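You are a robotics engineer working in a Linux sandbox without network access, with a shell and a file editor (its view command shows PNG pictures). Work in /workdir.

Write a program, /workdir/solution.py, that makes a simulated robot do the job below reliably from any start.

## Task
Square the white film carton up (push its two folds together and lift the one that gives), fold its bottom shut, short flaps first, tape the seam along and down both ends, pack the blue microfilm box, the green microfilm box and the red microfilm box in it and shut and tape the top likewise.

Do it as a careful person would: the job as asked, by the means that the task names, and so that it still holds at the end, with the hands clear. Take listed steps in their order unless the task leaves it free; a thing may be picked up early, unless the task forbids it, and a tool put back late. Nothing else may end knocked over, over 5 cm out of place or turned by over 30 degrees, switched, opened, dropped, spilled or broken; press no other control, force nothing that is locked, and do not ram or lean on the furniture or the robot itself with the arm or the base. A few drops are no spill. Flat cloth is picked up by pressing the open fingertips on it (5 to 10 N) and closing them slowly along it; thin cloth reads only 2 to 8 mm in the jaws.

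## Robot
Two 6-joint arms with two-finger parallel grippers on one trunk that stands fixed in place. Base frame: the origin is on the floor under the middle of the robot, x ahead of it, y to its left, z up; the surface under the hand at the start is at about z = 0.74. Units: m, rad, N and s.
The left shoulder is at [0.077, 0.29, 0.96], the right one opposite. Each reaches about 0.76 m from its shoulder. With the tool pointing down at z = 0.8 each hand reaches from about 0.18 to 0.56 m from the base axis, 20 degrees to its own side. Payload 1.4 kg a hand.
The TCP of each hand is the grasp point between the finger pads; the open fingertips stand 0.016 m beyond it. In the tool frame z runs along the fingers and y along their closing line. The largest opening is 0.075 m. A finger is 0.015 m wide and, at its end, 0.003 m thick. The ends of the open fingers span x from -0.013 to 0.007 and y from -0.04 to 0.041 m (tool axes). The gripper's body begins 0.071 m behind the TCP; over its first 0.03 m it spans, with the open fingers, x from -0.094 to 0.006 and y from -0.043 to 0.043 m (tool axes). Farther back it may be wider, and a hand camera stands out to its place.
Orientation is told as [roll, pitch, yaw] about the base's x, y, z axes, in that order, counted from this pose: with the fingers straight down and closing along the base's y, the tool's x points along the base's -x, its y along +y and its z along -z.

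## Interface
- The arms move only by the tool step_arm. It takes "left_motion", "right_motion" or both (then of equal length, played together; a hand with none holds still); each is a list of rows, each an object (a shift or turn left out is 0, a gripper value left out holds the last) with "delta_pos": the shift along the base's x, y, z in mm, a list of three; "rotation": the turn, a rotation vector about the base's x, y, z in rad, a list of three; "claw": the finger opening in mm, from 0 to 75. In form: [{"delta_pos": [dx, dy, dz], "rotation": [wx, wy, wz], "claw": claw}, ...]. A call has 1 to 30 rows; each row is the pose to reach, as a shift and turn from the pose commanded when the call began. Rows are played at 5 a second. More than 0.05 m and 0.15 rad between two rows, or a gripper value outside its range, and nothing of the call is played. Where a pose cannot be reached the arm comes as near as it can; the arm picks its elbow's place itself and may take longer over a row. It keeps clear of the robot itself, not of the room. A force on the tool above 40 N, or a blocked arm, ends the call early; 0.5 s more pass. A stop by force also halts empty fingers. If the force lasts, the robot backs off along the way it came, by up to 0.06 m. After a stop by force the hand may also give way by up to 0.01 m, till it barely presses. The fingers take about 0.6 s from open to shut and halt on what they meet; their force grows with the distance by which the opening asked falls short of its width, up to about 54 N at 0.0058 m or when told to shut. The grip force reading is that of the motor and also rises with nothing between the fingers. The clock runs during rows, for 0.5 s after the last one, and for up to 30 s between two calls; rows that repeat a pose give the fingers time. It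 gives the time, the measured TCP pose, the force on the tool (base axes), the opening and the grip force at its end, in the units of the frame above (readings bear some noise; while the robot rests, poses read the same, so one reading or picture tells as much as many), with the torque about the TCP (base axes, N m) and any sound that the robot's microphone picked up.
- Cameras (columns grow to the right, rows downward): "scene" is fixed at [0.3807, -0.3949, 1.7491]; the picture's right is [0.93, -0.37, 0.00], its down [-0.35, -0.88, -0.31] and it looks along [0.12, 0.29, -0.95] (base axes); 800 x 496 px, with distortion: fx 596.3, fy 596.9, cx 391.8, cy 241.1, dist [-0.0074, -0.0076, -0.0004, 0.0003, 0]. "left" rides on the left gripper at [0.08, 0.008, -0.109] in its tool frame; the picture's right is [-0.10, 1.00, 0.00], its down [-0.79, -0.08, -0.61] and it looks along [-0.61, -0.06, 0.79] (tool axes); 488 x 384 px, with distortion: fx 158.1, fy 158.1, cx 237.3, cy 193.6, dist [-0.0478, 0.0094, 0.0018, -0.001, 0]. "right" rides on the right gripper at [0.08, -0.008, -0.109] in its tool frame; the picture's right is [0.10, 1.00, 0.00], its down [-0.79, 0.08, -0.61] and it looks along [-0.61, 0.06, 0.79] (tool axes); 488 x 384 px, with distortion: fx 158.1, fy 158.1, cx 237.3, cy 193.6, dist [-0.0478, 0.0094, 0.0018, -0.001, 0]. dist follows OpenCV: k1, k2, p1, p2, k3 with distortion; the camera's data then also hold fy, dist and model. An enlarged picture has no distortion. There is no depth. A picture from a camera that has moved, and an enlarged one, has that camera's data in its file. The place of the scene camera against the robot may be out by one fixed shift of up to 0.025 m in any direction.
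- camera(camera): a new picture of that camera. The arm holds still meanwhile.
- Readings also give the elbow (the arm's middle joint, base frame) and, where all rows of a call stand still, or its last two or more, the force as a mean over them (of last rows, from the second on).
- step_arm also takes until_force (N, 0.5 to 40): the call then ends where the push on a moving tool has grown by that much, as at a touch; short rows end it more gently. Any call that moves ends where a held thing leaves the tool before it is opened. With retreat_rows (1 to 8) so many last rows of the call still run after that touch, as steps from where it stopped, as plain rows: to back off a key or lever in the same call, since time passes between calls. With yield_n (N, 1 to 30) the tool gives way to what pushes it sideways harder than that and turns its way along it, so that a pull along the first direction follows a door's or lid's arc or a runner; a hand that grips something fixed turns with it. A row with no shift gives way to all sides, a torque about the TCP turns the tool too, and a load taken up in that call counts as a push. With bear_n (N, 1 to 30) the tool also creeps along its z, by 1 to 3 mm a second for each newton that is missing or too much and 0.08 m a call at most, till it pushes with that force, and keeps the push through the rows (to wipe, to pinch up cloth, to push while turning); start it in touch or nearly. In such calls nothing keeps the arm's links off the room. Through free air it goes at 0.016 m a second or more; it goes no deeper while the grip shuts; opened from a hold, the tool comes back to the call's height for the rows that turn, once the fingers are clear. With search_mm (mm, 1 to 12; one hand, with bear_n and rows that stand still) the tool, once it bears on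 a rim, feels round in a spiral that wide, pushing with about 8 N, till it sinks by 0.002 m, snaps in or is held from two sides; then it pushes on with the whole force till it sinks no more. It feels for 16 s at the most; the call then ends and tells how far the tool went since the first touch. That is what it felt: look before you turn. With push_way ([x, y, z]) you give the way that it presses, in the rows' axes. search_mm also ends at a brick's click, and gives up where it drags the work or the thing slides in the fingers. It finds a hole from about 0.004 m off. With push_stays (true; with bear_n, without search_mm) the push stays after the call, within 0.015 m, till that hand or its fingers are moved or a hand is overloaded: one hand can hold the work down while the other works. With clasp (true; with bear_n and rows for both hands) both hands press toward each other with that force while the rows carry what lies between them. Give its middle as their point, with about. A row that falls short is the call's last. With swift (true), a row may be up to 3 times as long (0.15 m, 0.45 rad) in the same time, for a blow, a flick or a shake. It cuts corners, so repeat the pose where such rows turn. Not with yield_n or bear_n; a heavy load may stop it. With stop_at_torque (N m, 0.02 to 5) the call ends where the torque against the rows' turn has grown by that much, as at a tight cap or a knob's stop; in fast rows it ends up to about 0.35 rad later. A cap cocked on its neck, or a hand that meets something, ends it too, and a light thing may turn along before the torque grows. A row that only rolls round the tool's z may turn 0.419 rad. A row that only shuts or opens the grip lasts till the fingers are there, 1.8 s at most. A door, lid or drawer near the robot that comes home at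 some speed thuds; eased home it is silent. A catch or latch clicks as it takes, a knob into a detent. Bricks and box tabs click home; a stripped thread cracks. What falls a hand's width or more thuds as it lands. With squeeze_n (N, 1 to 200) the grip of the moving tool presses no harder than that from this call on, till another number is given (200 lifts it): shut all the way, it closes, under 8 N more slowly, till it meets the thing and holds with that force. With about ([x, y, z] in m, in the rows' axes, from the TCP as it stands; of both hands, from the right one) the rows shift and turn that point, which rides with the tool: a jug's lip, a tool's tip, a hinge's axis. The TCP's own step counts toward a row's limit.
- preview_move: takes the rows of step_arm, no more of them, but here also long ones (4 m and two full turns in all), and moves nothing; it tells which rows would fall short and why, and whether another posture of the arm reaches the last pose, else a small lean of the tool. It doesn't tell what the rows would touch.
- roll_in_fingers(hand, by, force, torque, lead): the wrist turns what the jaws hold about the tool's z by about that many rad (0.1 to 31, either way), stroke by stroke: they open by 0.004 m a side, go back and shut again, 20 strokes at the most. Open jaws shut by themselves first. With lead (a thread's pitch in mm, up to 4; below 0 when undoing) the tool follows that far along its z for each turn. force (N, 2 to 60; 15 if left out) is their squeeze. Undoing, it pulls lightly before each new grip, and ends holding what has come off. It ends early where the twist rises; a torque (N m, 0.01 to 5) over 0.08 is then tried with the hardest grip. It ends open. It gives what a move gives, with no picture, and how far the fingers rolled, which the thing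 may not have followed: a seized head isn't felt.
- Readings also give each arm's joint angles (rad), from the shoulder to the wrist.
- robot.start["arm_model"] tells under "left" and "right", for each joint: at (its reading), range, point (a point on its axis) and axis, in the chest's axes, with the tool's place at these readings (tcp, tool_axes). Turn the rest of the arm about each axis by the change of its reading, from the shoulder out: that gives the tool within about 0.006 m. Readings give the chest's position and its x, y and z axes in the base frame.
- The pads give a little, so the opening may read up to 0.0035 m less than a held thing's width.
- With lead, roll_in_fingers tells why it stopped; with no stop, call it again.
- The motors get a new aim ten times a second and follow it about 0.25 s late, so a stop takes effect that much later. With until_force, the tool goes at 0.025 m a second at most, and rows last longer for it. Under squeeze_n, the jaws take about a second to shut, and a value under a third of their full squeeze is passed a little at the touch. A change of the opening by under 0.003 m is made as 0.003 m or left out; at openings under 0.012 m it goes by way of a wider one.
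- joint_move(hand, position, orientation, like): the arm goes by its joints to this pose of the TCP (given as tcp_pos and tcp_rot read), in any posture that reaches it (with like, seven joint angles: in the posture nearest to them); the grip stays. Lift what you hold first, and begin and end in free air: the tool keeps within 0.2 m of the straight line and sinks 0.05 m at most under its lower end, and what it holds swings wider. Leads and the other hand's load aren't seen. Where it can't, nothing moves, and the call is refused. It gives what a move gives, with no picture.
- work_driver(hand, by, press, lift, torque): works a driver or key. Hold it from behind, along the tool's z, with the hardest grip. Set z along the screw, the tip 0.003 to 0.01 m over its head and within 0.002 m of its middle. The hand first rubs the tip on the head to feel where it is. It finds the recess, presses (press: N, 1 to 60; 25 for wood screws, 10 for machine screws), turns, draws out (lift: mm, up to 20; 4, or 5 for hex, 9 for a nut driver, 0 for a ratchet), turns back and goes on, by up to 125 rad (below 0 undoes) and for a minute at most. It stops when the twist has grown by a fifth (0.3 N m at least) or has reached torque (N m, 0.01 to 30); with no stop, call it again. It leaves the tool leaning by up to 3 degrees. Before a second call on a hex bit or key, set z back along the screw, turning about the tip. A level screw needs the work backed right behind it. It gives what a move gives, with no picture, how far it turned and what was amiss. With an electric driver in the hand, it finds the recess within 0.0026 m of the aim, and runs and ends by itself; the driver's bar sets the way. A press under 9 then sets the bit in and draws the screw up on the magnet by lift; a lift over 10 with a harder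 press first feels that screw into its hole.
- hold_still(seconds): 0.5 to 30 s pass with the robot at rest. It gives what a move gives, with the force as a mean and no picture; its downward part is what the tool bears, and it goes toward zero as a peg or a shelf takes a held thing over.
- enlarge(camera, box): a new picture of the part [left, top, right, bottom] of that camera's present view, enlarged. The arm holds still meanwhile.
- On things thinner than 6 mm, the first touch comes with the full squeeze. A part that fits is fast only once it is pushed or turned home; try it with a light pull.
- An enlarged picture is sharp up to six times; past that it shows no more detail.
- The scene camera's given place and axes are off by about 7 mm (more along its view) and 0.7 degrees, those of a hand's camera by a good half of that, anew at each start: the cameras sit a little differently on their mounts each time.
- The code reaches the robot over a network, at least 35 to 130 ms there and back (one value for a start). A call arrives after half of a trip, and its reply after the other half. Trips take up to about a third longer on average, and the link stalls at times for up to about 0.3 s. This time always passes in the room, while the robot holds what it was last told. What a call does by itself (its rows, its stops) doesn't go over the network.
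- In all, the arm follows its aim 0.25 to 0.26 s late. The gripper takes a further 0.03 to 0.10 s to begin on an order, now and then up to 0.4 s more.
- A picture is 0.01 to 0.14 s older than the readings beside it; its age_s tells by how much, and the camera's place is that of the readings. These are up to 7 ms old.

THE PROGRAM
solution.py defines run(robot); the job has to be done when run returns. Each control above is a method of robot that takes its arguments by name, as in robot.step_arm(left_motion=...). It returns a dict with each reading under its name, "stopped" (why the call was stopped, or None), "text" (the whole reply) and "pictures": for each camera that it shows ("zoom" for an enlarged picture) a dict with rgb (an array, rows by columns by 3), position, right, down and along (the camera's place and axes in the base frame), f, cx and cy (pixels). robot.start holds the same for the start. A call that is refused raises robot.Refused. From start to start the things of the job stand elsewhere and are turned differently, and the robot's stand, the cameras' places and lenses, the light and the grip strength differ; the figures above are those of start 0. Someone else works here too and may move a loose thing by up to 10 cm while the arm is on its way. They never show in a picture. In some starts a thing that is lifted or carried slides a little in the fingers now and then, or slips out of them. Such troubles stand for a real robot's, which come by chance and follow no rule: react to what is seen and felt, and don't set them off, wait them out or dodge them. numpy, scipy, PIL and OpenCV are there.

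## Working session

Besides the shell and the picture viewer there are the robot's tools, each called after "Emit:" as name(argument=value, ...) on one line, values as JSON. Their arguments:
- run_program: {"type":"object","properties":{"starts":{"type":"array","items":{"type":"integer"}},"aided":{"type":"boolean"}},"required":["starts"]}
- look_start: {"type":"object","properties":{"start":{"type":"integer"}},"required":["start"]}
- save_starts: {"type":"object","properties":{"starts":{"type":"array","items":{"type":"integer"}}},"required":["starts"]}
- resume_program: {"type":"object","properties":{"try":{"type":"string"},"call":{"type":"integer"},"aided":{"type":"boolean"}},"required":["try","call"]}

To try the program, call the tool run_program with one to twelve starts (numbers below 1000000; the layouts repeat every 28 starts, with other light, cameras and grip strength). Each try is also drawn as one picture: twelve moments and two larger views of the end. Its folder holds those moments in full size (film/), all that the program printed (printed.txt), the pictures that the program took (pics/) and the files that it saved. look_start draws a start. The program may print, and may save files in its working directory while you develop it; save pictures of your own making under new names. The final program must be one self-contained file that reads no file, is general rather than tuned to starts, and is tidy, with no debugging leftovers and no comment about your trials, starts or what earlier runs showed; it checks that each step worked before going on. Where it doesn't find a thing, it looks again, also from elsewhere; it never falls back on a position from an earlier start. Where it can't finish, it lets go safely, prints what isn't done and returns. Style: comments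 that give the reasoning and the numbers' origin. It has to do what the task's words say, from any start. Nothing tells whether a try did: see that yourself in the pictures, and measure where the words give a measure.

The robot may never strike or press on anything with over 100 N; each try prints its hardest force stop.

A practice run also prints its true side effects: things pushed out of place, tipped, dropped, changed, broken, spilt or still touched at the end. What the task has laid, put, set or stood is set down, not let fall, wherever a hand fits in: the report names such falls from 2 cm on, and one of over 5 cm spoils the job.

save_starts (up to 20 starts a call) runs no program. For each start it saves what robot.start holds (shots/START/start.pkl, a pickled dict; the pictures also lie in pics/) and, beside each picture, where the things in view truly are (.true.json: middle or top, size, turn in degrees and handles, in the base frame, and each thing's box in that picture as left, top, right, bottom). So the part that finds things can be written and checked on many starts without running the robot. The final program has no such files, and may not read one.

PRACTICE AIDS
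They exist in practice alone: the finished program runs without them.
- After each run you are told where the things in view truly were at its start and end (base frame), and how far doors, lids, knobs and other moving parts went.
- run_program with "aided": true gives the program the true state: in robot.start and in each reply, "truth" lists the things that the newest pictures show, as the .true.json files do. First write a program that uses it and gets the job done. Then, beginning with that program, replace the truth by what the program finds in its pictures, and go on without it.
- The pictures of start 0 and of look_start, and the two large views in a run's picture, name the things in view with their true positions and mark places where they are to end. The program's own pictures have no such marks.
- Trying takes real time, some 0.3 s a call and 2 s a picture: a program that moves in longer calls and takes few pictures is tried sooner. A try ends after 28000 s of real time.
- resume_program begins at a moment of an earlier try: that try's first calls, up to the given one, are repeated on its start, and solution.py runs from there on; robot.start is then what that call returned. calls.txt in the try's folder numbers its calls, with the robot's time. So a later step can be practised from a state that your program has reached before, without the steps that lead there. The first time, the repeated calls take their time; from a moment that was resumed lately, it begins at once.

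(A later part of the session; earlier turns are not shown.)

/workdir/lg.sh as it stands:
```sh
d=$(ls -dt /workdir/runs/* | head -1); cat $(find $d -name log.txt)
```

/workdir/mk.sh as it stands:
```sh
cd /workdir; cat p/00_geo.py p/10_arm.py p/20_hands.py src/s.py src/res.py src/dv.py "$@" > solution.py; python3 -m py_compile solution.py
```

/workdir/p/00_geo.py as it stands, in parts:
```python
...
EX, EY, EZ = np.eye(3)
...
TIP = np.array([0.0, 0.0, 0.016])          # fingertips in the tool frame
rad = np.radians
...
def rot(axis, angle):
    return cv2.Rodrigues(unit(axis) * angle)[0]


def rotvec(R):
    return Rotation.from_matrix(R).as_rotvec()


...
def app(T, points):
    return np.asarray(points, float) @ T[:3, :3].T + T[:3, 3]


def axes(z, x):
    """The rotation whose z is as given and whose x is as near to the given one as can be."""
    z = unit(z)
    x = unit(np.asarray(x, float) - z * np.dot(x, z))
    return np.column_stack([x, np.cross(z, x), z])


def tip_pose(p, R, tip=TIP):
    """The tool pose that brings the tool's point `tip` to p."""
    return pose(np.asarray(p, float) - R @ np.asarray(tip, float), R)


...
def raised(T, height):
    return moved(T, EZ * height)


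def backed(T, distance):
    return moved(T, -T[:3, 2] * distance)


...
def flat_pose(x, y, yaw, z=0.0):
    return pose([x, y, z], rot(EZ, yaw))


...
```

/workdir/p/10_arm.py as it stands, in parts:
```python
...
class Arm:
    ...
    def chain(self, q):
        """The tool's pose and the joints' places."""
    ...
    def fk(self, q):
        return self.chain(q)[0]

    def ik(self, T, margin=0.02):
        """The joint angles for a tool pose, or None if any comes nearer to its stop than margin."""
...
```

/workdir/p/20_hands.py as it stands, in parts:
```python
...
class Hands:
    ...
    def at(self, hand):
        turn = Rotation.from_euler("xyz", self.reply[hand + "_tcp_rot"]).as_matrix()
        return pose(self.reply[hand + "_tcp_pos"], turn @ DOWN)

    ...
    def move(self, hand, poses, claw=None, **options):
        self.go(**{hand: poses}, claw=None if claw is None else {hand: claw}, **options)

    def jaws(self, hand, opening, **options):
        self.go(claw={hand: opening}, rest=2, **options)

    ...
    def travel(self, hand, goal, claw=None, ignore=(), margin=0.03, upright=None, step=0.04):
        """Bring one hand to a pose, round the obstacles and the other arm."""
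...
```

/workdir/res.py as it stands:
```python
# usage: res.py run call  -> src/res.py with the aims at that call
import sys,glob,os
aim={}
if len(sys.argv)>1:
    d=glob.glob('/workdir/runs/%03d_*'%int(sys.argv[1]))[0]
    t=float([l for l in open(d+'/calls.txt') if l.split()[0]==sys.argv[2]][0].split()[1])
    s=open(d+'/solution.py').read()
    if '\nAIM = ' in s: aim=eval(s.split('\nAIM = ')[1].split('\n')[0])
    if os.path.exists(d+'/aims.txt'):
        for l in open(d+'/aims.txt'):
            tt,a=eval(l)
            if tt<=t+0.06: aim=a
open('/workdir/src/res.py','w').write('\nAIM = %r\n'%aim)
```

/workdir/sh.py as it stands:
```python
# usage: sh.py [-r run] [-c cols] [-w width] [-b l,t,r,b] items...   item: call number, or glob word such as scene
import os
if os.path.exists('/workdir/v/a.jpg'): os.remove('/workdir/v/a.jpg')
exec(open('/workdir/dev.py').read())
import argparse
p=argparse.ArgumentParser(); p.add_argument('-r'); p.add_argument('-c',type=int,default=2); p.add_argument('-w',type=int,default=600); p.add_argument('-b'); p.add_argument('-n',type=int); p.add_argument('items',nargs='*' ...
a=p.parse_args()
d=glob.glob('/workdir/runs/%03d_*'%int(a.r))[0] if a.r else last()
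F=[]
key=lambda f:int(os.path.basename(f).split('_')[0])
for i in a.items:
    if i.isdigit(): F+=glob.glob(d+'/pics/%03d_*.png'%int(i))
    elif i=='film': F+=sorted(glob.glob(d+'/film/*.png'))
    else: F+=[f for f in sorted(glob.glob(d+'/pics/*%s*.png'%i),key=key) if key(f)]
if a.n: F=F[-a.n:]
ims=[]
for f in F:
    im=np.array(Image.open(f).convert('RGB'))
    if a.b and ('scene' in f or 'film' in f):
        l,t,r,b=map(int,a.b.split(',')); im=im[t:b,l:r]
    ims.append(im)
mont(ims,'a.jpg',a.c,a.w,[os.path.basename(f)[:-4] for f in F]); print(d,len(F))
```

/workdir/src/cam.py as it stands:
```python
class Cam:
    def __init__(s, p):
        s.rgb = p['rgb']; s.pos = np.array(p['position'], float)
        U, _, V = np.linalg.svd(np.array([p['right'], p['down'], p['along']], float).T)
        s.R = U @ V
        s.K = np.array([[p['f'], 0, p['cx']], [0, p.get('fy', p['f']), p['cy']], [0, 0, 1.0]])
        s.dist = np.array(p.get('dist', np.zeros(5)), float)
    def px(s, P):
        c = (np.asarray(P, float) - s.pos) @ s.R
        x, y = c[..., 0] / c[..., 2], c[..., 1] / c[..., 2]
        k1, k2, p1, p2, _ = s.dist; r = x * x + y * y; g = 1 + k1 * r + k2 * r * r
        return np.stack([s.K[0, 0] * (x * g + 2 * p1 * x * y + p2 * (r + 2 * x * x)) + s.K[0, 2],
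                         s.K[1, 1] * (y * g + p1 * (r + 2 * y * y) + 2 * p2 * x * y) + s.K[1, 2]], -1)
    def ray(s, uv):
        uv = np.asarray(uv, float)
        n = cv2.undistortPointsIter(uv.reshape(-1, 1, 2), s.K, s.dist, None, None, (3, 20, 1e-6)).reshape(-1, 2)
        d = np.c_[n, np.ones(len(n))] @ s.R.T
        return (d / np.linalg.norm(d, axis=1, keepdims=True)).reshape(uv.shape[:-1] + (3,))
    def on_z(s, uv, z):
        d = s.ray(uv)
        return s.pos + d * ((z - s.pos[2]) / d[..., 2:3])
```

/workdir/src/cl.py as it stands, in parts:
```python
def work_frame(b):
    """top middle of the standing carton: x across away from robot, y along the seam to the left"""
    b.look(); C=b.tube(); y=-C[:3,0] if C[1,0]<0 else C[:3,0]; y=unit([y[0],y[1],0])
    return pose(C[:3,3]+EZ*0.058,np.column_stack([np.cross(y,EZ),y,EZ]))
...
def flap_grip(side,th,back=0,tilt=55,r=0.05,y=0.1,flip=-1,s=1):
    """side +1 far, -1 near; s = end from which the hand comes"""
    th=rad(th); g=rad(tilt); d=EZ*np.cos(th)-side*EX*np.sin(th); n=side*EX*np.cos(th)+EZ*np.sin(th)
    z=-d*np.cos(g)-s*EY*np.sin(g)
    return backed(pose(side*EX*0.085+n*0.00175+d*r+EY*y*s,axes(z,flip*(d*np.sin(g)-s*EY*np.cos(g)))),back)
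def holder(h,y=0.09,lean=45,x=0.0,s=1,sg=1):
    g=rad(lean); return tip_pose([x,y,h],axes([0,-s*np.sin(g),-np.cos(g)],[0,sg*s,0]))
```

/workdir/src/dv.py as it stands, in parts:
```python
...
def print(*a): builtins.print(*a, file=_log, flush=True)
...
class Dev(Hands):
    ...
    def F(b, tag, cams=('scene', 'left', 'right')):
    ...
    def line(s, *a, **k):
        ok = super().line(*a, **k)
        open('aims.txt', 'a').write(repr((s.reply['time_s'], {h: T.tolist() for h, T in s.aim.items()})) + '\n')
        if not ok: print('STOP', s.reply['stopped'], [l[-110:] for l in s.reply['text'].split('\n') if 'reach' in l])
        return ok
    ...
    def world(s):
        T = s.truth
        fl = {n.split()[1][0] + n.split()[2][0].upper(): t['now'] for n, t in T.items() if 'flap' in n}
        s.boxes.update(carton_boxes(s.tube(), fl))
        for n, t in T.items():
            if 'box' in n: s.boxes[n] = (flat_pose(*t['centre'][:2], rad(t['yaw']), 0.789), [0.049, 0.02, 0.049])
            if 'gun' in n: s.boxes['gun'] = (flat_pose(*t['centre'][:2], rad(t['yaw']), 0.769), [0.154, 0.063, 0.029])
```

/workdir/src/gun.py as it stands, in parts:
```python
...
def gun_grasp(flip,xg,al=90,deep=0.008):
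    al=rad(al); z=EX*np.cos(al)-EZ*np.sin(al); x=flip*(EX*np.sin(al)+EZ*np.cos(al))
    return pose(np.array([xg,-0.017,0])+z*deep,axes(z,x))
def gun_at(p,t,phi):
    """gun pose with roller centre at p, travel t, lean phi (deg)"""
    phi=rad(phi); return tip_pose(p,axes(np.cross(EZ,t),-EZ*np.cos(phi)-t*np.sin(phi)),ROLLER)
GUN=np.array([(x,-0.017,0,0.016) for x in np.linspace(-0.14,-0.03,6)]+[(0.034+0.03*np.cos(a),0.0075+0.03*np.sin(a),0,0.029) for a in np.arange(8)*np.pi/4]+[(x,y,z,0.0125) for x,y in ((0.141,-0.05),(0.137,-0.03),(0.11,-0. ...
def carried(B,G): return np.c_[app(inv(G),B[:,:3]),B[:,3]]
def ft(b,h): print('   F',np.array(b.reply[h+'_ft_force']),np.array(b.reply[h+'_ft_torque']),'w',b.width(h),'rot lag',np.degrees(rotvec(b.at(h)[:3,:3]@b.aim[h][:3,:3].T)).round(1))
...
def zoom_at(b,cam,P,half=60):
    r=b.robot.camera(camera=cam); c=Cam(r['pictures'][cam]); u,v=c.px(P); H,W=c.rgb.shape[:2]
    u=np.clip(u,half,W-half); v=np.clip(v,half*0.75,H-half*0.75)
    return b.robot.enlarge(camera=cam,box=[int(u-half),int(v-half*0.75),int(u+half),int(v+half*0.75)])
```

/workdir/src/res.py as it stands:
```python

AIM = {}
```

Emit:
resume_program(try="036_start27", call=117, aided=true)

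```text
start 27: the program ran to its end; ended at 241 s after 34 calls; force stops 0; side effects: film carton is still touched; film carton left bottom is still touched; film carton front bottom is still touched; film tape gun is still touched; picture: runs/037_start27/film.png
truly, at the start (base frame, m): white film carton middle [0.47, -0.134, 0.742], turned -98.0 degrees; blue microfilm box middle [0.436, 0.24, 0.789], turned 102.0 degrees; white film carton inside top [0.419, -0.126, 0.828], turned -98.0 degrees; green microfilm box middle [0.547, 0.079, 0.789], turned 19.0 degrees; red microfilm box middle [0.672, 0.229, 0.789], turned 69.0 degrees; white film carton left bottom flap middle [0.379, -0.085, 0.749], turned to 0.0 degrees (shut 90.0, open 0.0); white film carton front bottom flap middle [0.37, -0.12, 0.742], turned to 0.0 degrees (shut 90.0, open 0.0); white film carton back bottom flap middle [0.346, -0.288, 0.752], turned to 0.0 degrees (shut 90.0, open 0.0); white film carton left wall middle [0.475, -0.099, 0.749], turned to 2.0 degrees (shut 90.0, open 0.0); white film carton back wall middle [0.447, -0.302, 0.752], turned to 178.0 degrees (shut 90.0, open 0.0); white film carton left top flap middle [0.572, -0.112, 0.749], turned to 0.0 degrees (shut 90.0, open 0.0); white film carton front top flap middle [0.571, -0.148, 0.742], turned to 0.0 degrees (shut 90.0, open 0.0); white film carton back top flap middle [0.547, -0.316, 0.752], turned to 0.0 degrees (shut 90.0, open 0.0)
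truly, at the end (base frame, m): white film carton middle [0.398, -0.147, 0.884], turned -96.0 degrees; blue microfilm box middle [0.436, 0.24, 0.789], turned 102.0 degrees; white film carton inside top [0.484, -0.156, 0.936], turned -96.0 degrees; green microfilm box middle [0.544, 0.102, 0.789], turned -2.0 degrees; red microfilm box middle [0.672, 0.229, 0.789], turned 69.0 degrees; white film carton left bottom flap middle [0.492, -0.079, 0.939], turned to 89.0 degrees (shut 90.0, open 0.0); red tape gun middle [0.451, -0.419, 1.017], turned 91.0 degrees; white film carton front bottom flap middle [0.427, -0.15, 0.974], turned to 42.9 degrees (shut 90.0, open 0.0); white film carton left wall middle [0.497, -0.036, 0.884], turned to 89.7 degrees (shut 90.0, open 0.0); white film carton back bottom flap middle [0.544, -0.163, 0.976], turned to 37.2 degrees (shut 90.0, open 0.0); white film carton right bottom flap middle [0.476, -0.235, 0.941], turned to 86.4 degrees (shut 90.0, open 0.0); white film carton back wall middle [0.57, -0.166, 0.884], turned to 90.3 degrees (shut 90.0, open 0.0); white film carton left top flap middle [0.497, -0.036, 0.786], turned to -0.0 degrees (shut 90.0, open 0.0); white film carton front top flap middle [0.395, -0.147, 0.783], turned to -3.4 degrees (shut 90.0, open 0.0); white film carton right wall middle [0.471, -0.278, 0.884], turned to 89.7 degrees (shut 90.0, open 0.0); white film carton back top flap middle [0.567, -0.166, 0.783], turned to 4.0 degrees (shut 90.0, open 0.0)
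truly, parts that move: white film carton left bottom flap turns from 90 (shut) to 0 (open) degrees: 0 at the start, 0 to 89 on the way, 89 at the end; white film carton front bottom flap turns from 90 (shut) to 0 (open) degrees: 0 at the start, -1.5 to 74.9 on the way, 42.9 at the end; white film carton back bottom flap turns from 90 (shut) to 0 (open) degrees: 0 at the start, -1.2 to 78.9 on the way, 37.2 at the end; white film carton left wall turns from 90 (shut) to 0 (open) degrees: 2 at the start, 2 to 89.8 on the way, 89.7 at the end; white film carton back wall turns from 90 (shut) to 0 (open) degrees: 178 at the start, 90.2 to 178 on the way, 90.3 at the end; white film carton left top flap turns from 90 (shut) to 0 (open) degrees: 0 at the start, 0 to 0 on the way, -0 at the end; white film carton front top flap turns from 90 (shut) to 0 (open) degrees: 0 at the start, -3.4 to 1.2 on the way, -3.4 at the end; white film carton back top flap turns from 90 (shut) to 0 (open) degrees: 0 at the start, 0 to 4.4 on the way, 4 at the end
```

```bash
cd /workdir; sh lg.sh; python3 sh.py -c 4 -w 400 -b 280,100,720,480 -n 8 scene; tail -5 $(ls -dt runs/* | head -1)/calls.txt
```

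```text
start bab=37.0 frb=42.2 leb=86.9 lew=89.7 rib=86.4 gun [0.475, -0.505, 0.769] y15 t0 C [0.361, -0.152, 0.884] y-89 t90 t=201.8 [0. 0. 0.] [0. 0. 0.]
half bab=37.2 frb=46.5 leb=87.1 lew=89.8 rib=86.8 gun [0.475, -0.505, 0.769] y15 t0 C [0.371, -0.147, 0.884] y-92 t90 t=204.6 [-4. -1.  4.] [0. 0. 0.]
shut bab=37.2 bat=4.1 frb=43.4 frt=-3.4 leb=89.0 lew=89.7 rib=86.5 C [0.397, -0.147, 0.884] y-96 t90 t=206.7 [ -4. -15.  20.] [0. 0. 0.]
put bab=37.2 bat=4.1 frb=43.1 frt=-3.4 leb=89.0 lew=89.7 rib=86.4 gun [0.42, -0.598, 0.769] y49 t0 C [0.398, -0.147, 0.884] y-96 t90 t=221.0 [ -4. -15.  20.] [ 0.  3. -3.]
[[ 0.995  0.105  0.     0.484]
 [-0.105  0.995  0.    -0.157]
 [ 0.     0.     1.     0.942]
 [ 0.     0.     0.     1.   ]]
upright bab=37.2 bat=4.0 frb=42.9 frt=-3.4 leb=89.0 lew=89.7 rib=86.4 gun [0.451, -0.419, 1.017] y91 t87 C [0.398, -0.147, 0.884] y-96 t90 t=240.8 [ -4. -15.  20.] [ -3.   2. -19.]
   F [ 3.9 -2.5 -2.8] [ 0.07  0.01 -0.01] w 0.022 rot lag [ 1.4  4.2 -0.6]
/workdir/runs/037_start27 7
147 236.0 s camera
148 240.8 s step_arm
149 240.8 s camera
150 240.9 s camera
151 241.0 s camera
```

View /workdir/v/a.jpg

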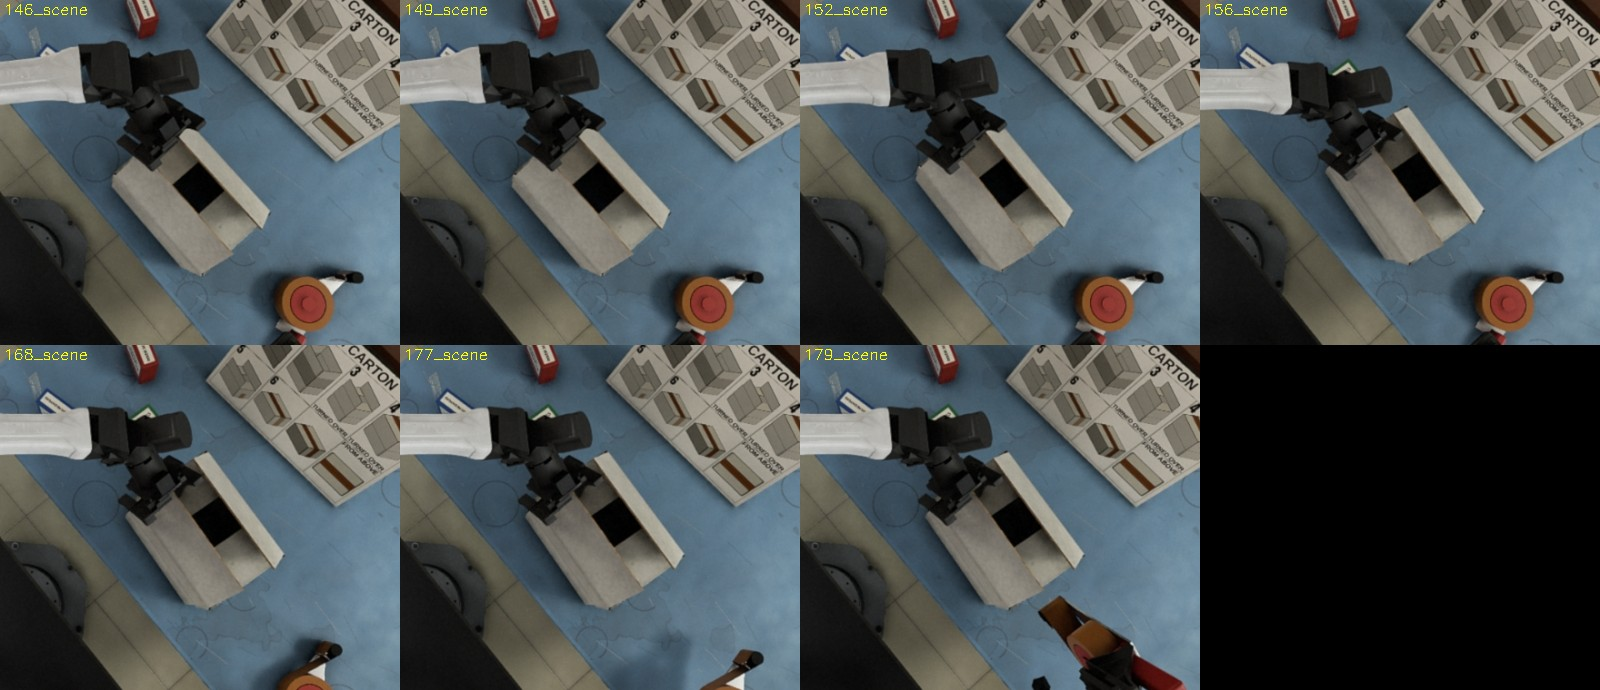

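```bash
cd /workdir; sed -n '100,110p' runs/036_start27/calls.txt; cat > /tmp/t.py <<'E'
exec(open('/workdir/dev.py').read()); exec(open('/workdir/src/cl.py').read())
def show(n,h,Ts): print(n,*[None if q is None else np.degrees(q).round().astype(int) for q in [A[h].ik(W@T) for T in Ts]])
for z in (0.941,0.86):
  W=flat_pose(0.44,-0.16,0,z)
  for sg in (1,-1):
    for l in (30,45,55): show('hold %d %d'%(sg,l),'right',[holder(h,y=-0.05,lean=l,sg=sg,s=-1,x=x) for h,x in ((0.09,0.025),(-0.012,0))])
E
python3 /tmp/t.py
```

```text
100 173.5 s camera
101 173.5 s camera
102 175.9 s step_arm
103 177.9 s step_arm
104 179.2 s step_arm
105 183.0 s step_arm
106 183.0 s camera
107 183.1 s camera
108 183.1 s camera
109 191.7 s hold_still
110 193.3 s step_arm
hold 1 30 None [  6  24  84  69  60 -84]
hold 1 45 None [ -1  25  87  69  45 -92]
hold 1 55 None [ -5  28  87  72  35 -99]
hold -1 30 None [-6 27 90 67 60 83]
hold -1 45 None [-10  32  91  67  46  75]
hold -1 55 None [-13  37  90  70  37  69]
hold 1 30 [  5  30  71  77  60 -84] [  6  28  97  52  60 -84]
hold 1 45 [ -1  31  74  77  45 -92] [ -1  30  98  53  45 -92]
hold 1 55 [ -5  33  75  79  35 -98] [ -5  34  97  56  35 -99]
hold -1 30 [-6 32 77 74 60 84] [-6 34 99 51 60 83]
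hold -1 45 [-10  36  79  74  46  76] [-10  40  98  52  46  75]
hold -1 55 [-12  41  79  76  37  70] [-13  47  95  56  37  69]
```

```bash
cd /workdir; python3 - <<'E'
s=open('src/cl.py').read()
s=s[:s.index('def holder')]+'''def holder(h,y=0.09,lean=45,x=0.0,s=1,sg=1,pitch=0):
    g=rad(lean); return tip_pose([x,y,h],rot(EY,-rad(pitch))@axes([0,-s*np.sin(g),-np.cos(g)],[0,sg*s,0]))
'''
open('src/cl.py','w').write(s)
E
cat > e19.py <<'E'
def run(robot):
    b=Dev(robot); b.F('start'); b.world(); W=work_frame(b); W[2,3]=0.942
    W0=flat_pose(0.349+0.0868,-0.157-0.0015,rad(1),0.942); b.aim['left']=W0@flap_grip(-1,80,0,80)
    RH=lambda h,x,p: W@holder(h,y=-0.05,lean=40,s=-1,sg=-1,x=x,pitch=p)
    b.travel('right',RH(0.08,0.025,15),0.07,margin=0.015)
    b.move('right',RH(0.045,0.015,4),step=0.008); b.F('hook')
    b.move('right',RH(0.015,0.0,0),step=0.008); b.F('down')
    b.jaws('left',0.015); b.line(left=backed(b.aim['left'],0.06),step=0.015); b.move('right',RH(-0.012,0,0),step=0.008); b.F('shut'); b.world(); W=work_frame(b)
    b.travel('left',W@holder(0.03),0.06,margin=0.015); b.move('left',W@holder(-0.016),step=0.008); b.move('right',RH(0.04,0,3)); b.F('swapped'); b.world()
    h='right'
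    def gun_pose(): t=b.truth['red tape gun']; return flat_pose(*t['centre'][:2],rad(t['yaw']),0.769)
    T=flat_pose(0.475,-0.505,rad(15),0.769); G=gun_grasp(-1,-0.085)
    b.travel(h,raised(T@G,0.07),0.06); b.move(h,T@G,step=0.01); b.jaws(h,0)
    b.move(h,raised(T@G,0.04),step=0.01)
    T2=flat_pose(0.42,-0.6,rad(50),0.769)
    b.move(h,raised(T2@G,0.04)); b.move(h,T2@G,step=0.008); b.jaws(h,0.06); b.move(h,raised(T2@G,0.09)); b.F('put'); b.world()
    T=gun_pose(); G=gun_grasp(1,-0.05)
    b.travel(h,raised(T@G,0.07),0.06); b.move(h,T@G,step=0.01); b.jaws(h,0)
    b.move(h,raised(T@G,0.1),step=0.015,rest=3)
    del b.boxes['gun']; b.load[h]=carried(GUN,G); W=work_frame(b); print(W)
    b.travel(h,W@gun_at(np.array([0,-0.18,-0.03]),EY,-15)@G); b.F('upright'); ft(b,h)
E
sh mk.sh src/cam.py src/gun.py src/cl.py e19.py; cat > /tmp/t.py <<'E'
exec(open('/workdir/dev.py').read()); exec(open('/workdir/src/cl.py').read())
def show(n,h,Ts): print(n,*[None if q is None else np.degrees(q).round().astype(int) for q in [A[h].ik(W@T) for T in Ts]])
W=flat_pose(0.448,-0.16,0,0.942)
show('','right',[holder(h,y=-0.05,lean=40,s=-1,sg=-1,x=x,pitch=p) for h,x,p in ((0.08,0.025,15),(0.045,0.015,4),(0.015,0,0),(0.04,0,3))])
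E
python3 /tmp/t.py
```

```text
 [-9 24 79 69 48 78] [-9 30 77 76 50 79] [-9 31 84 73 51 78] [-9 28 82 75 50 78]
```

Emit:
resume_program(try="036_start27", call=109, aided=true)

```text
start 27: the program crashed; ended at 248 s after 43 calls; force stops 0; side effects: film carton front bottom is still touched; film tape gun is still touched; picture: runs/038_start27/film.png
truly, at the start (base frame, m): white film carton middle [0.47, -0.134, 0.742], turned -98.0 degrees; blue microfilm box middle [0.436, 0.24, 0.789], turned 102.0 degrees; white film carton inside top [0.419, -0.126, 0.828], turned -98.0 degrees; green microfilm box middle [0.547, 0.079, 0.789], turned 19.0 degrees; red microfilm box middle [0.672, 0.229, 0.789], turned 69.0 degrees; white film carton left bottom flap middle [0.379, -0.085, 0.749], turned to 0.0 degrees (shut 90.0, open 0.0); white film carton front bottom flap middle [0.37, -0.12, 0.742], turned to 0.0 degrees (shut 90.0, open 0.0); white film carton back bottom flap middle [0.346, -0.288, 0.752], turned to 0.0 degrees (shut 90.0, open 0.0); white film carton left wall middle [0.475, -0.099, 0.749], turned to 2.0 degrees (shut 90.0, open 0.0); white film carton back wall middle [0.447, -0.302, 0.752], turned to 178.0 degrees (shut 90.0, open 0.0); white film carton left top flap middle [0.572, -0.112, 0.749], turned to 0.0 degrees (shut 90.0, open 0.0); white film carton front top flap middle [0.571, -0.148, 0.742], turned to 0.0 degrees (shut 90.0, open 0.0); white film carton back top flap middle [0.547, -0.316, 0.752], turned to 0.0 degrees (shut 90.0, open 0.0)
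truly, at the end (base frame, m): white film carton middle [0.396, 0.005, 0.884], turned -131.0 degrees; blue microfilm box middle [0.436, 0.24, 0.789], turned 102.0 degrees; white film carton inside top [0.462, -0.052, 0.936], turned -131.0 degrees; red microfilm box middle [0.672, 0.229, 0.789], turned 69.0 degrees; white film carton front bottom flap middle [0.429, -0.023, 0.942], turned to 90.3 degrees (shut 90.0, open 0.0); red tape gun middle [0.423, -0.602, 0.858], turned 48.0 degrees; white film carton right bottom flap middle [0.411, -0.111, 0.938], turned to 90.0 degrees (shut 90.0, open 0.0); white film carton back bottom flap middle [0.506, -0.089, 0.973], turned to 43.9 degrees (shut 90.0, open 0.0); white film carton left bottom flap middle [0.513, 0.008, 0.938], turned to 90.0 degrees (shut 90.0, open 0.0); white film carton back wall middle [0.528, -0.108, 0.884], turned to 90.1 degrees (shut 90.0, open 0.0); white film carton right wall middle [0.383, -0.144, 0.884], turned to 89.9 degrees (shut 90.0, open 0.0); white film carton front top flap middle [0.396, 0.005, 0.783], turned to -0.2 degrees (shut 90.0, open 0.0); white film carton right top flap middle [0.383, -0.144, 0.787], turned to 0.1 degrees (shut 90.0, open 0.0); leaflet middle [0.872, -0.11, 0.873], turned -87.0 degrees
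truly, parts that move: white film carton left bottom flap turns from 90 (shut) to 0 (open) degrees: 0 at the start, 0 to 90 on the way, 90 at the end; white film carton front bottom flap turns from 90 (shut) to 0 (open) degrees: 0 at the start, -1.5 to 90.3 on the way, 90.3 at the end; white film carton back bottom flap turns from 90 (shut) to 0 (open) degrees: 0 at the start, -1.2 to 78.9 on the way, 43.9 at the end; white film carton left wall turns from 90 (shut) to 0 (open) degrees: 2 at the start, 2 to 89.9 on the way, 89.9 at the end; white film carton back wall turns from 90 (shut) to 0 (open) degrees: 178 at the start, 90.1 to 178 on the way, 90.1 at the end; white film carton left top flap turns from 90 (shut) to 0 (open) degrees: 0 at the start, -0.1 to 0 on the way, -0.1 at the end; white film carton front top flap turns from 90 (shut) to 0 (open) degrees: 0 at the start, -0.4 to 2 on the way, -0.2 at the end; white film carton back top flap turns from 90 (shut) to 0 (open) degrees: 0 at the start, 0 to 4.6 on the way, 0.5 at the end
Traceback (most recent call last):
  File "solution.py", line 498, in run
    b.travel(h,W@gun_at(np.array([0,-0.18,-0.03]),EY,-15)@G); b.F('upright'); ft(b,h)
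    ~~~~~~~~^^^^^^^^^^^^^^^^^^^^^^^^^^^^^^^^^^^^^^^^^^^^^^^^
  File "solution.py", line 337, in travel
    raise Failed("a pose is out of the %s arm's reach" % hand)
<run_path>.Failed: a pose is out of the right arm's reach
```

```bash
cd /workdir; sh lg.sh; python3 sh.py -c 4 -w 400 -b 280,100,720,480 -n 8 scene; tail -5 $(ls -dt runs/* | head -1)/calls.txt
```

```text
start bab=37.0 bat=4.4 frb=74.9 leb=89.0 lew=89.3 rib=88.7 C [0.361, -0.161, 0.89] y-88 t91 t=191.7 [0. 0. 0.] [0. 0. 0.]
hook bab=42.7 bat=4.6 frb=75.0 leb=89.0 lew=89.3 rib=88.7 gun [0.475, -0.505, 0.769] y15 t0 C [0.361, -0.161, 0.89] y-88 t91 t=199.2 [-1.  0.  8.] [-1.  2.  2.]
down bab=66.0 bat=3.9 frb=74.7 leb=89.1 lew=89.2 rib=88.7 gun [0.475, -0.505, 0.769] y15 t0 C [0.357, -0.158, 0.888] y-89 t91 t=200.9 [-3.  1.  7.] [2. 6. 9.]
shut bab=62.5 frb=83.1 leb=89.4 lew=89.1 rib=89.2 gun [0.475, -0.505, 0.769] y15 t0 C [0.349, -0.117, 0.884] y-96 t90 t=205.3 [ 0. -1.  3.] [ 4. 10. 23.]
swapped bab=44.0 frb=90.3 leb=90.0 lew=89.9 rib=90.0 gun [0.475, -0.505, 0.769] y15 t0 C [0.396, 0.005, 0.884] y-131 t90 t=215.2 [ -2. -17.  23.] [ 1.  1. -2.]
put bab=43.9 frb=90.3 leb=90.0 rib=90.0 gun [0.424, -0.596, 0.769] y49 t0 C [0.396, 0.005, 0.884] y-131 t90 t=233.6 [ -2. -17.  23.] [-2.  2.  1.]
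[[ 0.755  0.656  0.     0.462]
 [-0.656  0.755  0.    -0.051]
 [ 0.     0.     1.     0.942]
 [ 0.     0.     0.     1.   ]]
/workdir/runs/038_start27 8
148 242.5 s step_arm
149 244.4 s step_arm
150 245.8 s step_arm
151 248.3 s step_arm
152 248.4 s camera
```

View /workdir/v/a.jpg

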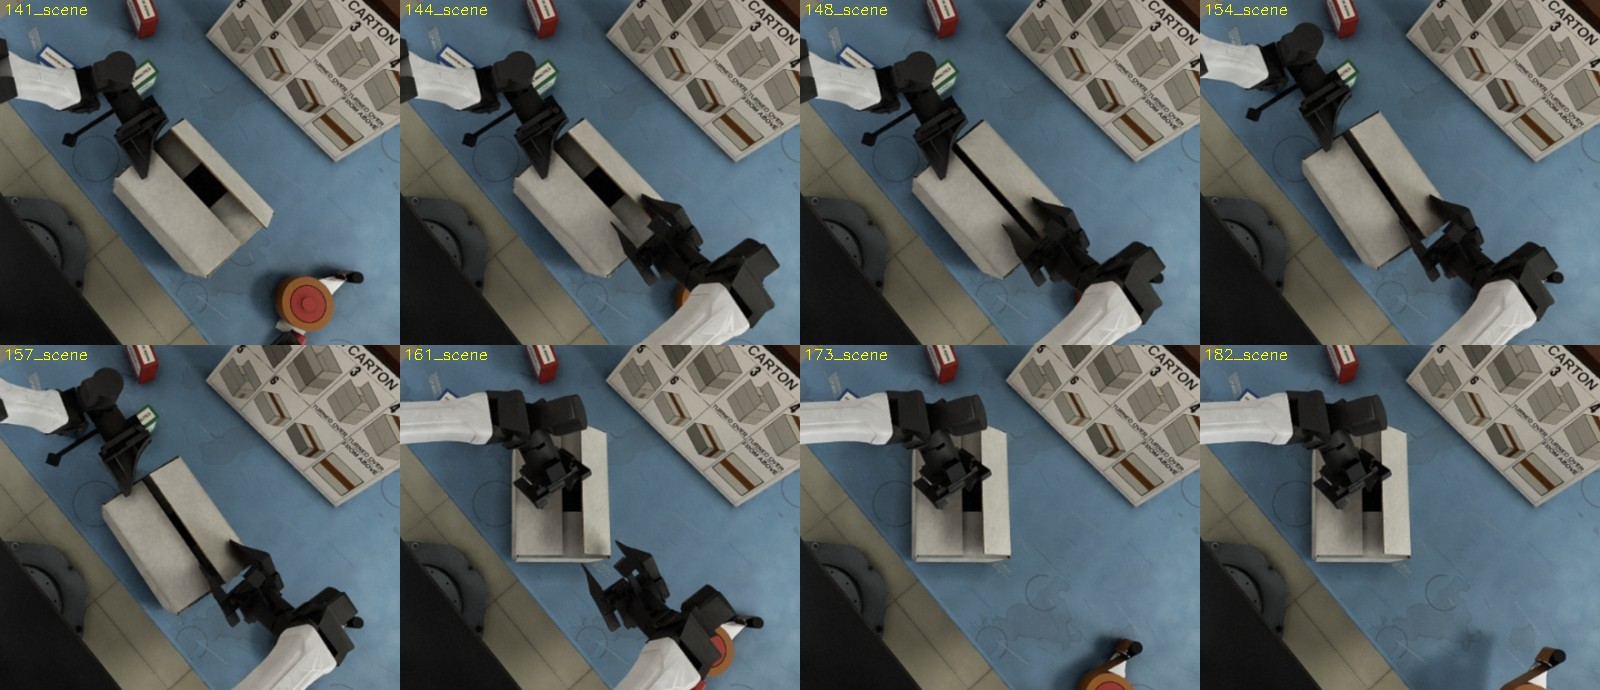

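```bash
cd /workdir; python3 res.py; cat > e19.py <<'E'
def run(robot):
    b=Dev(robot); b.F('start'); b.world(); W=work_frame(b); W[2,3]=0.942
    W0=flat_pose(0.349+0.0868,-0.157-0.0015,rad(1),0.942); b.aim['left']=W0@flap_grip(-1,80,0,80)
    RH=lambda h,x,p: W@holder(h,y=-0.04,lean=30,s=-1,sg=-1,x=x,pitch=p)
    b.travel('right',RH(0.08,0.025,15),0.07,margin=0.015)
    b.move('right',RH(0.045,0.015,6),step=0.008); b.F('hook')
    b.move('right',RH(0.02,0.0,2),0.05,step=0.008); b.F('down')
    b.move('right',RH(0.008,0.0,0),0.035,step=0.008,rest=2); b.F('down2'); zoom_at(b,'right',app(b.at('right'),TIP),90)
    b.jaws('left',0.025); b.F('opened'); zoom_at(b,'left',app(b.at('left'),TIP),90)
    for i in range(3): b.line(left=backed(b.aim['left'],0.02),step=0.01); b.F('out')
    for h in (0,-0.01,-0.02): b.move('right',RH(h,0,0),step=0.005); b.F('shut %.3f'%h)
    zoom_at(b,'right',app(b.at('right'),TIP),90)
E
sh mk.sh src/cam.py src/gun.py src/cl.py e19.py; cat > /tmp/t.py <<'E'
exec(open('/workdir/dev.py').read()); exec(open('/workdir/src/cl.py').read())
def show(n,h,Ts): print(n,*[None if q is None else np.degrees(q).round().astype(int) for q in [A[h].ik(W@T) for T in Ts]])
W=flat_pose(0.448,-0.16,0,0.942)
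show('','right',[holder(h,y=-0.04,lean=30,s=-1,sg=-1,x=x,pitch=p) for h,x,p in ((0.08,0.025,15),(0.045,0.015,6),(0.02,0,2),(0.008,0,0))])
E
python3 /tmp/t.py
```

```text
 [-4 20 80 68 59 85] [-4 25 79 72 60 85] [-4 26 84 71 60 85] [-4 28 84 71 60 85]
```

Emit:
resume_program(try="036_start27", call=109, aided=true)

```text
start 27: the program ran to its end; ended at 212 s after 51 calls; force stops 0; side effects: film carton back bottom is still touched; film carton front bottom is still touched; picture: runs/039_start27/film.png
truly, at the start (base frame, m): white film carton middle [0.47, -0.134, 0.742], turned -98.0 degrees; blue microfilm box middle [0.436, 0.24, 0.789], turned 102.0 degrees; white film carton inside top [0.419, -0.126, 0.828], turned -98.0 degrees; green microfilm box middle [0.547, 0.079, 0.789], turned 19.0 degrees; red microfilm box middle [0.672, 0.229, 0.789], turned 69.0 degrees; white film carton left bottom flap middle [0.379, -0.085, 0.749], turned to 0.0 degrees (shut 90.0, open 0.0); white film carton front bottom flap middle [0.37, -0.12, 0.742], turned to 0.0 degrees (shut 90.0, open 0.0); white film carton back bottom flap middle [0.346, -0.288, 0.752], turned to 0.0 degrees (shut 90.0, open 0.0); white film carton left wall middle [0.475, -0.099, 0.749], turned to 2.0 degrees (shut 90.0, open 0.0); white film carton back wall middle [0.447, -0.302, 0.752], turned to 178.0 degrees (shut 90.0, open 0.0); white film carton left top flap middle [0.572, -0.112, 0.749], turned to 0.0 degrees (shut 90.0, open 0.0); white film carton front top flap middle [0.571, -0.148, 0.742], turned to 0.0 degrees (shut 90.0, open 0.0); white film carton back top flap middle [0.547, -0.316, 0.752], turned to 0.0 degrees (shut 90.0, open 0.0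)
truly, at the end (base frame, m): white film carton middle [0.358, -0.144, 0.884], turned -92.0 degrees; blue microfilm box middle [0.436, 0.24, 0.789], turned 102.0 degrees; white film carton inside top [0.444, -0.147, 0.936], turned -92.0 degrees; green microfilm box middle [0.544, 0.102, 0.789], turned -2.0 degrees; red microfilm box middle [0.672, 0.229, 0.789], turned 69.0 degrees; white film carton right bottom flap middle [0.442, -0.228, 0.938], turned to 90.0 degrees (shut 90.0, open 0.0); white film carton back bottom flap middle [0.488, -0.153, 0.942], turned to 90.3 degrees (shut 90.0, open 0.0); white film carton front bottom flap middle [0.401, -0.146, 0.942], turned to 90.0 degrees (shut 90.0, open 0.0); white film carton left bottom flap middle [0.446, -0.071, 0.938], turned to 90.0 degrees (shut 90.0, open 0.0); white film carton left wall middle [0.449, -0.028, 0.884], turned to 88.4 degrees (shut 90.0, open 0.0); white film carton right wall middle [0.44, -0.271, 0.884], turned to 88.4 degrees (shut 90.0, open 0.0); white film carton back wall middle [0.531, -0.155, 0.884], turned to 91.5 degrees (shut 90.0, open 0.0); white film carton left top flap middle [0.449, -0.028, 0.786], turned to -0.0 degrees (shut 90.0, open 0.0); white film carton front top flap middle [0.357, -0.144, 0.783], turned to 0.1 degrees (shut 90.0, open 0.0); red tape gun middle [0.475, -0.505, 0.769], turned 15.0 degrees; leaflet middle [0.872, -0.11, 0.873], turned -87.0 degrees
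truly, parts that move: white film carton left bottom flap turns from 90 (shut) to 0 (open) degrees: 0 at the start, 0 to 90 on the way, 90 at the end; white film carton front bottom flap turns from 90 (shut) to 0 (open) degrees: 0 at the start, 0 to 90 on the way, 90 at the end; white film carton back bottom flap turns from 90 (shut) to 0 (open) degrees: 0 at the start, 0 to 90.3 on the way, 90.3 at the end; white film carton left wall turns from 90 (shut) to 0 (open) degrees: 2 at the start, 2 to 89.3 on the way, 88.4 at the end; white film carton back wall turns from 90 (shut) to 0 (open) degrees: 178 at the start, 90.7 to 178 on the way, 91.5 at the end; white film carton left top flap turns from 90 (shut) to 0 (open) degrees: 0 at the start, 0 to 0 on the way, -0 at the end; white film carton front top flap turns from 90 (shut) to 0 (open) degrees: 0 at the start, -0.3 to 0.1 on the way, 0.1 at the end; white film carton back top flap turns from 90 (shut) to 0 (open) degrees: 0 at the start, 0 to 4.6 on the way, 4.1 at the end
```

```bash
cd /workdir; sh lg.sh; python3 sh.py -c 3 -w 500 zoom; tail -5 $(ls -dt runs/* | head -1)/calls.txt
```

```text
start bab=37.0 bat=4.4 frb=74.9 leb=89.0 lew=89.3 rib=88.7 C [0.361, -0.161, 0.89] y-88 t91 t=191.7 [0. 0. 0.] [0. 0. 0.]
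hook bab=42.9 bat=4.6 frb=75.0 leb=89.0 lew=89.3 rib=88.7 gun [0.475, -0.505, 0.769] y15 t0 C [0.361, -0.16, 0.89] y-88 t91 t=199.4 [-1.  0.  8.] [0. 2. 2.]
down bab=65.8 bat=4.1 frb=74.8 leb=89.0 lew=89.3 rib=88.7 gun [0.475, -0.505, 0.769] y15 t0 C [0.357, -0.158, 0.888] y-89 t91 t=201.0 [-3.  1.  7.] [5. 3. 7.]
down2 bab=72.7 frb=75.0 leb=89.1 lew=89.1 rib=89.0 gun [0.475, -0.505, 0.769] y15 t0 C [0.359, -0.159, 0.886] y-89 t90 t=202.6 [-2.  1.  5.] [ 1.  4. 15.]
opened bab=71.6 frb=73.3 leb=89.2 lew=88.5 rib=89.1 gun [0.475, -0.505, 0.769] y15 t0 C [0.361, -0.16, 0.885] y-88 t90 t=204.2 [-3.  0. 14.] [ 2.  5. 16.]
out bab=72.3 frb=73.9 leb=89.2 lew=88.5 rib=89.2 gun [0.475, -0.505, 0.769] y15 t0 C [0.359, -0.154, 0.884] y-90 t90 t=205.6 [-2. -4. 10.] [ 0.  7. 14.]
out bab=72.6 frb=73.9 leb=89.2 lew=88.5 rib=89.2 gun [0.475, -0.505, 0.769] y15 t0 C [0.358, -0.145, 0.884] y-92 t90 t=207.1 [ 0. -4.  8.] [-2.  9. 14.]
out bab=72.6 frb=74.0 leb=89.2 lew=88.5 rib=89.2 gun [0.475, -0.505, 0.769] y15 t0 C [0.358, -0.144, 0.884] y-92 t90 t=208.4 [-1. -1.  2.] [-2.  9. 14.]
shut 0.000 bab=78.4 frb=79.6 leb=89.4 lew=88.5 rib=89.4 gun [0.475, -0.505, 0.769] y15 t0 C [0.358, -0.144, 0.884] y-92 t90 t=209.6 [-1. -1.  1.] [-1. 10. 14.]
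shut -0.010 bab=88.0 frb=87.8 leb=89.7 lew=88.4 rib=89.7 gun [0.475, -0.505, 0.769] y15 t0 C [0.358, -0.144, 0.884] y-92 t90 t=210.9 [-1. -1.  1.] [-1. 11. 15.]
shut -0.020 bab=90.3 frb=90.0 leb=90.0 lew=88.4 rib=90.0 gun [0.475, -0.505, 0.769] y15 t0 C [0.358, -0.144, 0.884] y-92 t90 t=212.0 [-1. -1.  1.] [-2. 12. 20.]
/workdir/runs/039_start27 3
156 212.0 s camera
157 212.1 s camera
158 212.2 s camera
159 212.2 s camera
160 212.3 s enlarge
```

View /workdir/v/a.jpg

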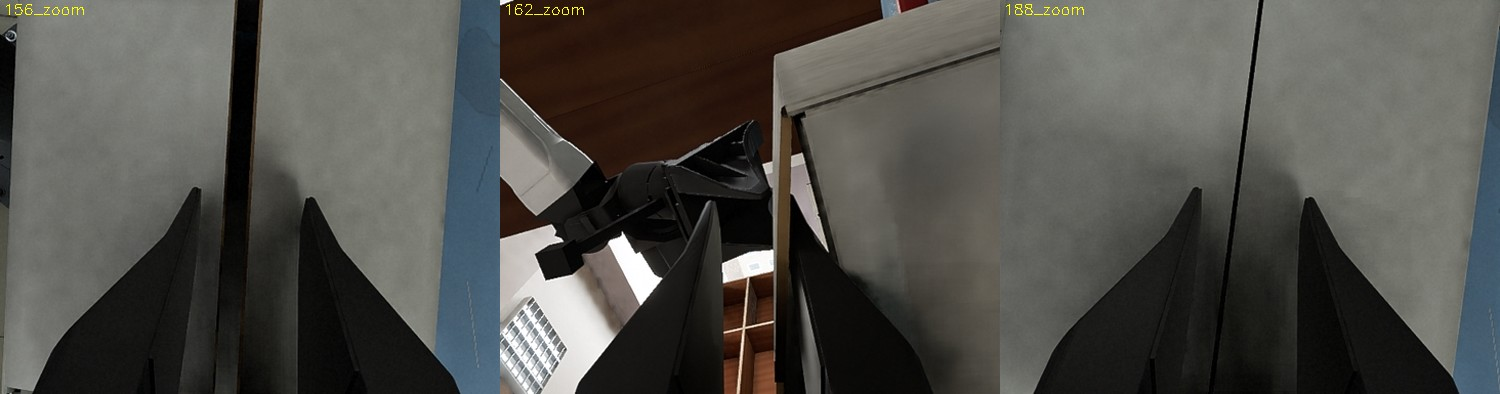

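```bash
cd /workdir; python3 res.py 39 155; grep -n "^15[0-9]" runs/039_start27/calls.txt | head -8; cat >> src/gun.py <<'E'
def jac(arm,q):
    T,P=arm.chain(q); J=[]
    for i in range(6):
        d=q.copy(); d[i]+=1e-5; U=arm.fk(d); J.append(np.r_[U[:3,3]-T[:3,3],rotvec(U[:3,:3]@T[:3,:3].T)]/1e-5)
    return np.array(J).T
def jl(b,h):
    a=b.arm[h]; q=a.ik(b.at(h),-1); q0=a.ik(b.aim[h],-1)
    tau=jac(a,q).T@np.r_[b.reply[h+'_ft_force'],b.reply[h+'_ft_torque']]
    print('   JL',h,'dq',np.degrees(q-q0).round(2),'tau',tau.round(2),'F',b.reply[h+'_ft_force'])
E
cat > e20.py <<'E'
def run(robot):
    b=Dev(robot); b.F('start'); b.world(); W=work_frame(b); jl(b,'right')
    LH=lambda h,y=0.085,x=0: W@holder(h,y=y,lean=40,x=x)
    b.travel('left',LH(0.025),0.035,margin=0.015); jl(b,'left')
    for h,y in ((0,0.085),(-0.01,0.09),(-0.024,0.098)): b.move('left',LH(h,y),step=0.006,rest=2); b.F('L %.3f'%h); jl(b,'left')
    b.move('right',[raised(b.at('right'),0.0),raised(b.at('right'),0.03)],step=0.01); b.F('swapped'); b.world(); jl(b,'left'); zoom_at(b,'left',app(b.at('left'),TIP),90)
    h='right'
    def gun_pose(): t=b.truth['red tape gun']; return flat_pose(*t['centre'][:2],rad(t['yaw']),0.769)
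    T=flat_pose(0.475,-0.505,rad(15),0.769); G=gun_grasp(-1,-0.085)
    b.travel(h,raised(T@G,0.07),0.06); b.move(h,T@G,step=0.01); b.jaws(h,0)
    b.move(h,raised(T@G,0.04),step=0.01,rest=2); jl(b,h)
    T2=flat_pose(0.42,-0.6,rad(50),0.769)
    b.move(h,raised(T2@G,0.04)); b.move(h,T2@G,step=0.008); b.jaws(h,0.06); b.move(h,raised(T2@G,0.09)); b.F('put'); b.world()
    T=gun_pose(); G=gun_grasp(1,-0.05)
    b.travel(h,raised(T@G,0.07),0.06); b.move(h,T@G,step=0.01); b.jaws(h,0)
    b.move(h,raised(T@G,0.1),step=0.015,rest=3); jl(b,h)
    del b.boxes['gun']; b.load[h]=carried(GUN,G); W=work_frame(b); print(W)
    b.travel(h,W@gun_at(np.array([0,-0.18,-0.03]),EY,-15)@G); b.F('upright'); ft(b,h); jl(b,h)
E
sh mk.sh src/cam.py src/gun.py src/cl.py e20.py
```

```text
150:150 209.7 s camera
151:151 210.9 s step_arm
152:152 210.9 s camera
153:153 211.0 s camera
154:154 211.0 s camera
155:155 212.0 s step_arm
156:156 212.0 s camera
157:157 212.1 s camera
```

Emit:
resume_program(try="039_start27", call=157, aided=true)

```text
start 27: the program ran to its end; ended at 266 s after 45 calls; force stops 0; side effects: film carton back bottom is still touched; film carton front bottom is still touched; film tape gun is still touched; picture: runs/040_start27/film.png
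truly, at the start (base frame, m): white film carton middle [0.47, -0.134, 0.742], turned -98.0 degrees; blue microfilm box middle [0.436, 0.24, 0.789], turned 102.0 degrees; white film carton inside top [0.419, -0.126, 0.828], turned -98.0 degrees; green microfilm box middle [0.547, 0.079, 0.789], turned 19.0 degrees; red microfilm box middle [0.672, 0.229, 0.789], turned 69.0 degrees; white film carton left bottom flap middle [0.379, -0.085, 0.749], turned to 0.0 degrees (shut 90.0, open 0.0); white film carton front bottom flap middle [0.37, -0.12, 0.742], turned to 0.0 degrees (shut 90.0, open 0.0); white film carton back bottom flap middle [0.346, -0.288, 0.752], turned to 0.0 degrees (shut 90.0, open 0.0); white film carton left wall middle [0.475, -0.099, 0.749], turned to 2.0 degrees (shut 90.0, open 0.0); white film carton back wall middle [0.447, -0.302, 0.752], turned to 178.0 degrees (shut 90.0, open 0.0); white film carton left top flap middle [0.572, -0.112, 0.749], turned to 0.0 degrees (shut 90.0, open 0.0); white film carton front top flap middle [0.571, -0.148, 0.742], turned to 0.0 degrees (shut 90.0, open 0.0); white film carton back top flap middle [0.547, -0.316, 0.752], turned to 0.0 degrees (shut 90.0, open 0.0)
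truly, at the end (base frame, m): white film carton middle [0.356, -0.145, 0.884], turned -92.0 degrees; blue microfilm box middle [0.436, 0.24, 0.789], turned 102.0 degrees; white film carton inside top [0.443, -0.148, 0.936], turned -92.0 degrees; green microfilm box middle [0.544, 0.102, 0.789], turned -2.0 degrees; red microfilm box middle [0.672, 0.229, 0.789], turned 69.0 degrees; white film carton left bottom flap middle [0.445, -0.071, 0.938], turned to 90.0 degrees (shut 90.0, open 0.0); red tape gun middle [0.428, -0.414, 1.017], turned 94.0 degrees; white film carton left wall middle [0.448, -0.028, 0.884], turned to 88.6 degrees (shut 90.0, open 0.0); white film carton back bottom flap middle [0.486, -0.153, 0.944], turned to 87.7 degrees (shut 90.0, open 0.0); white film carton front bottom flap middle [0.399, -0.146, 0.942], turned to 90.3 degrees (shut 90.0, open 0.0); white film carton back wall middle [0.529, -0.155, 0.884], turned to 91.4 degrees (shut 90.0, open 0.0); white film carton right bottom flap middle [0.441, -0.228, 0.938], turned to 90.0 degrees (shut 90.0, open 0.0); white film carton left top flap middle [0.447, -0.028, 0.786], turned to -0.0 degrees (shut 90.0, open 0.0); white film carton back top flap middle [0.526, -0.155, 0.783], turned to 4.1 degrees (shut 90.0, open 0.0); white film carton front top flap middle [0.357, -0.145, 0.783], turned to 1.1 degrees (shut 90.0, open 0.0); white film carton right wall middle [0.438, -0.272, 0.884], turned to 88.6 degrees (shut 90.0, open 0.0)
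truly, parts that move: white film carton left bottom flap turns from 90 (shut) to 0 (open) degrees: 0 at the start, 0 to 90 on the way, 90 at the end; white film carton front bottom flap turns from 90 (shut) to 0 (open) degrees: 0 at the start, 0 to 90.3 on the way, 90.3 at the end; white film carton back bottom flap turns from 90 (shut) to 0 (open) degrees: 0 at the start, 0 to 90.3 on the way, 87.7 at the end; white film carton left wall turns from 90 (shut) to 0 (open) degrees: 2 at the start, 2 to 89.3 on the way, 88.6 at the end; white film carton back wall turns from 90 (shut) to 0 (open) degrees: 178 at the start, 90.7 to 178 on the way, 91.4 at the end; white film carton left top flap turns from 90 (shut) to 0 (open) degrees: 0 at the start, 0 to 0 on the way, -0 at the end; white film carton front top flap turns from 90 (shut) to 0 (open) degrees: 0 at the start, -3.4 to 1.1 on the way, 1.1 at the end; white film carton back top flap turns from 90 (shut) to 0 (open) degrees: 0 at the start, 0 to 6.5 on the way, 4.1 at the end
```

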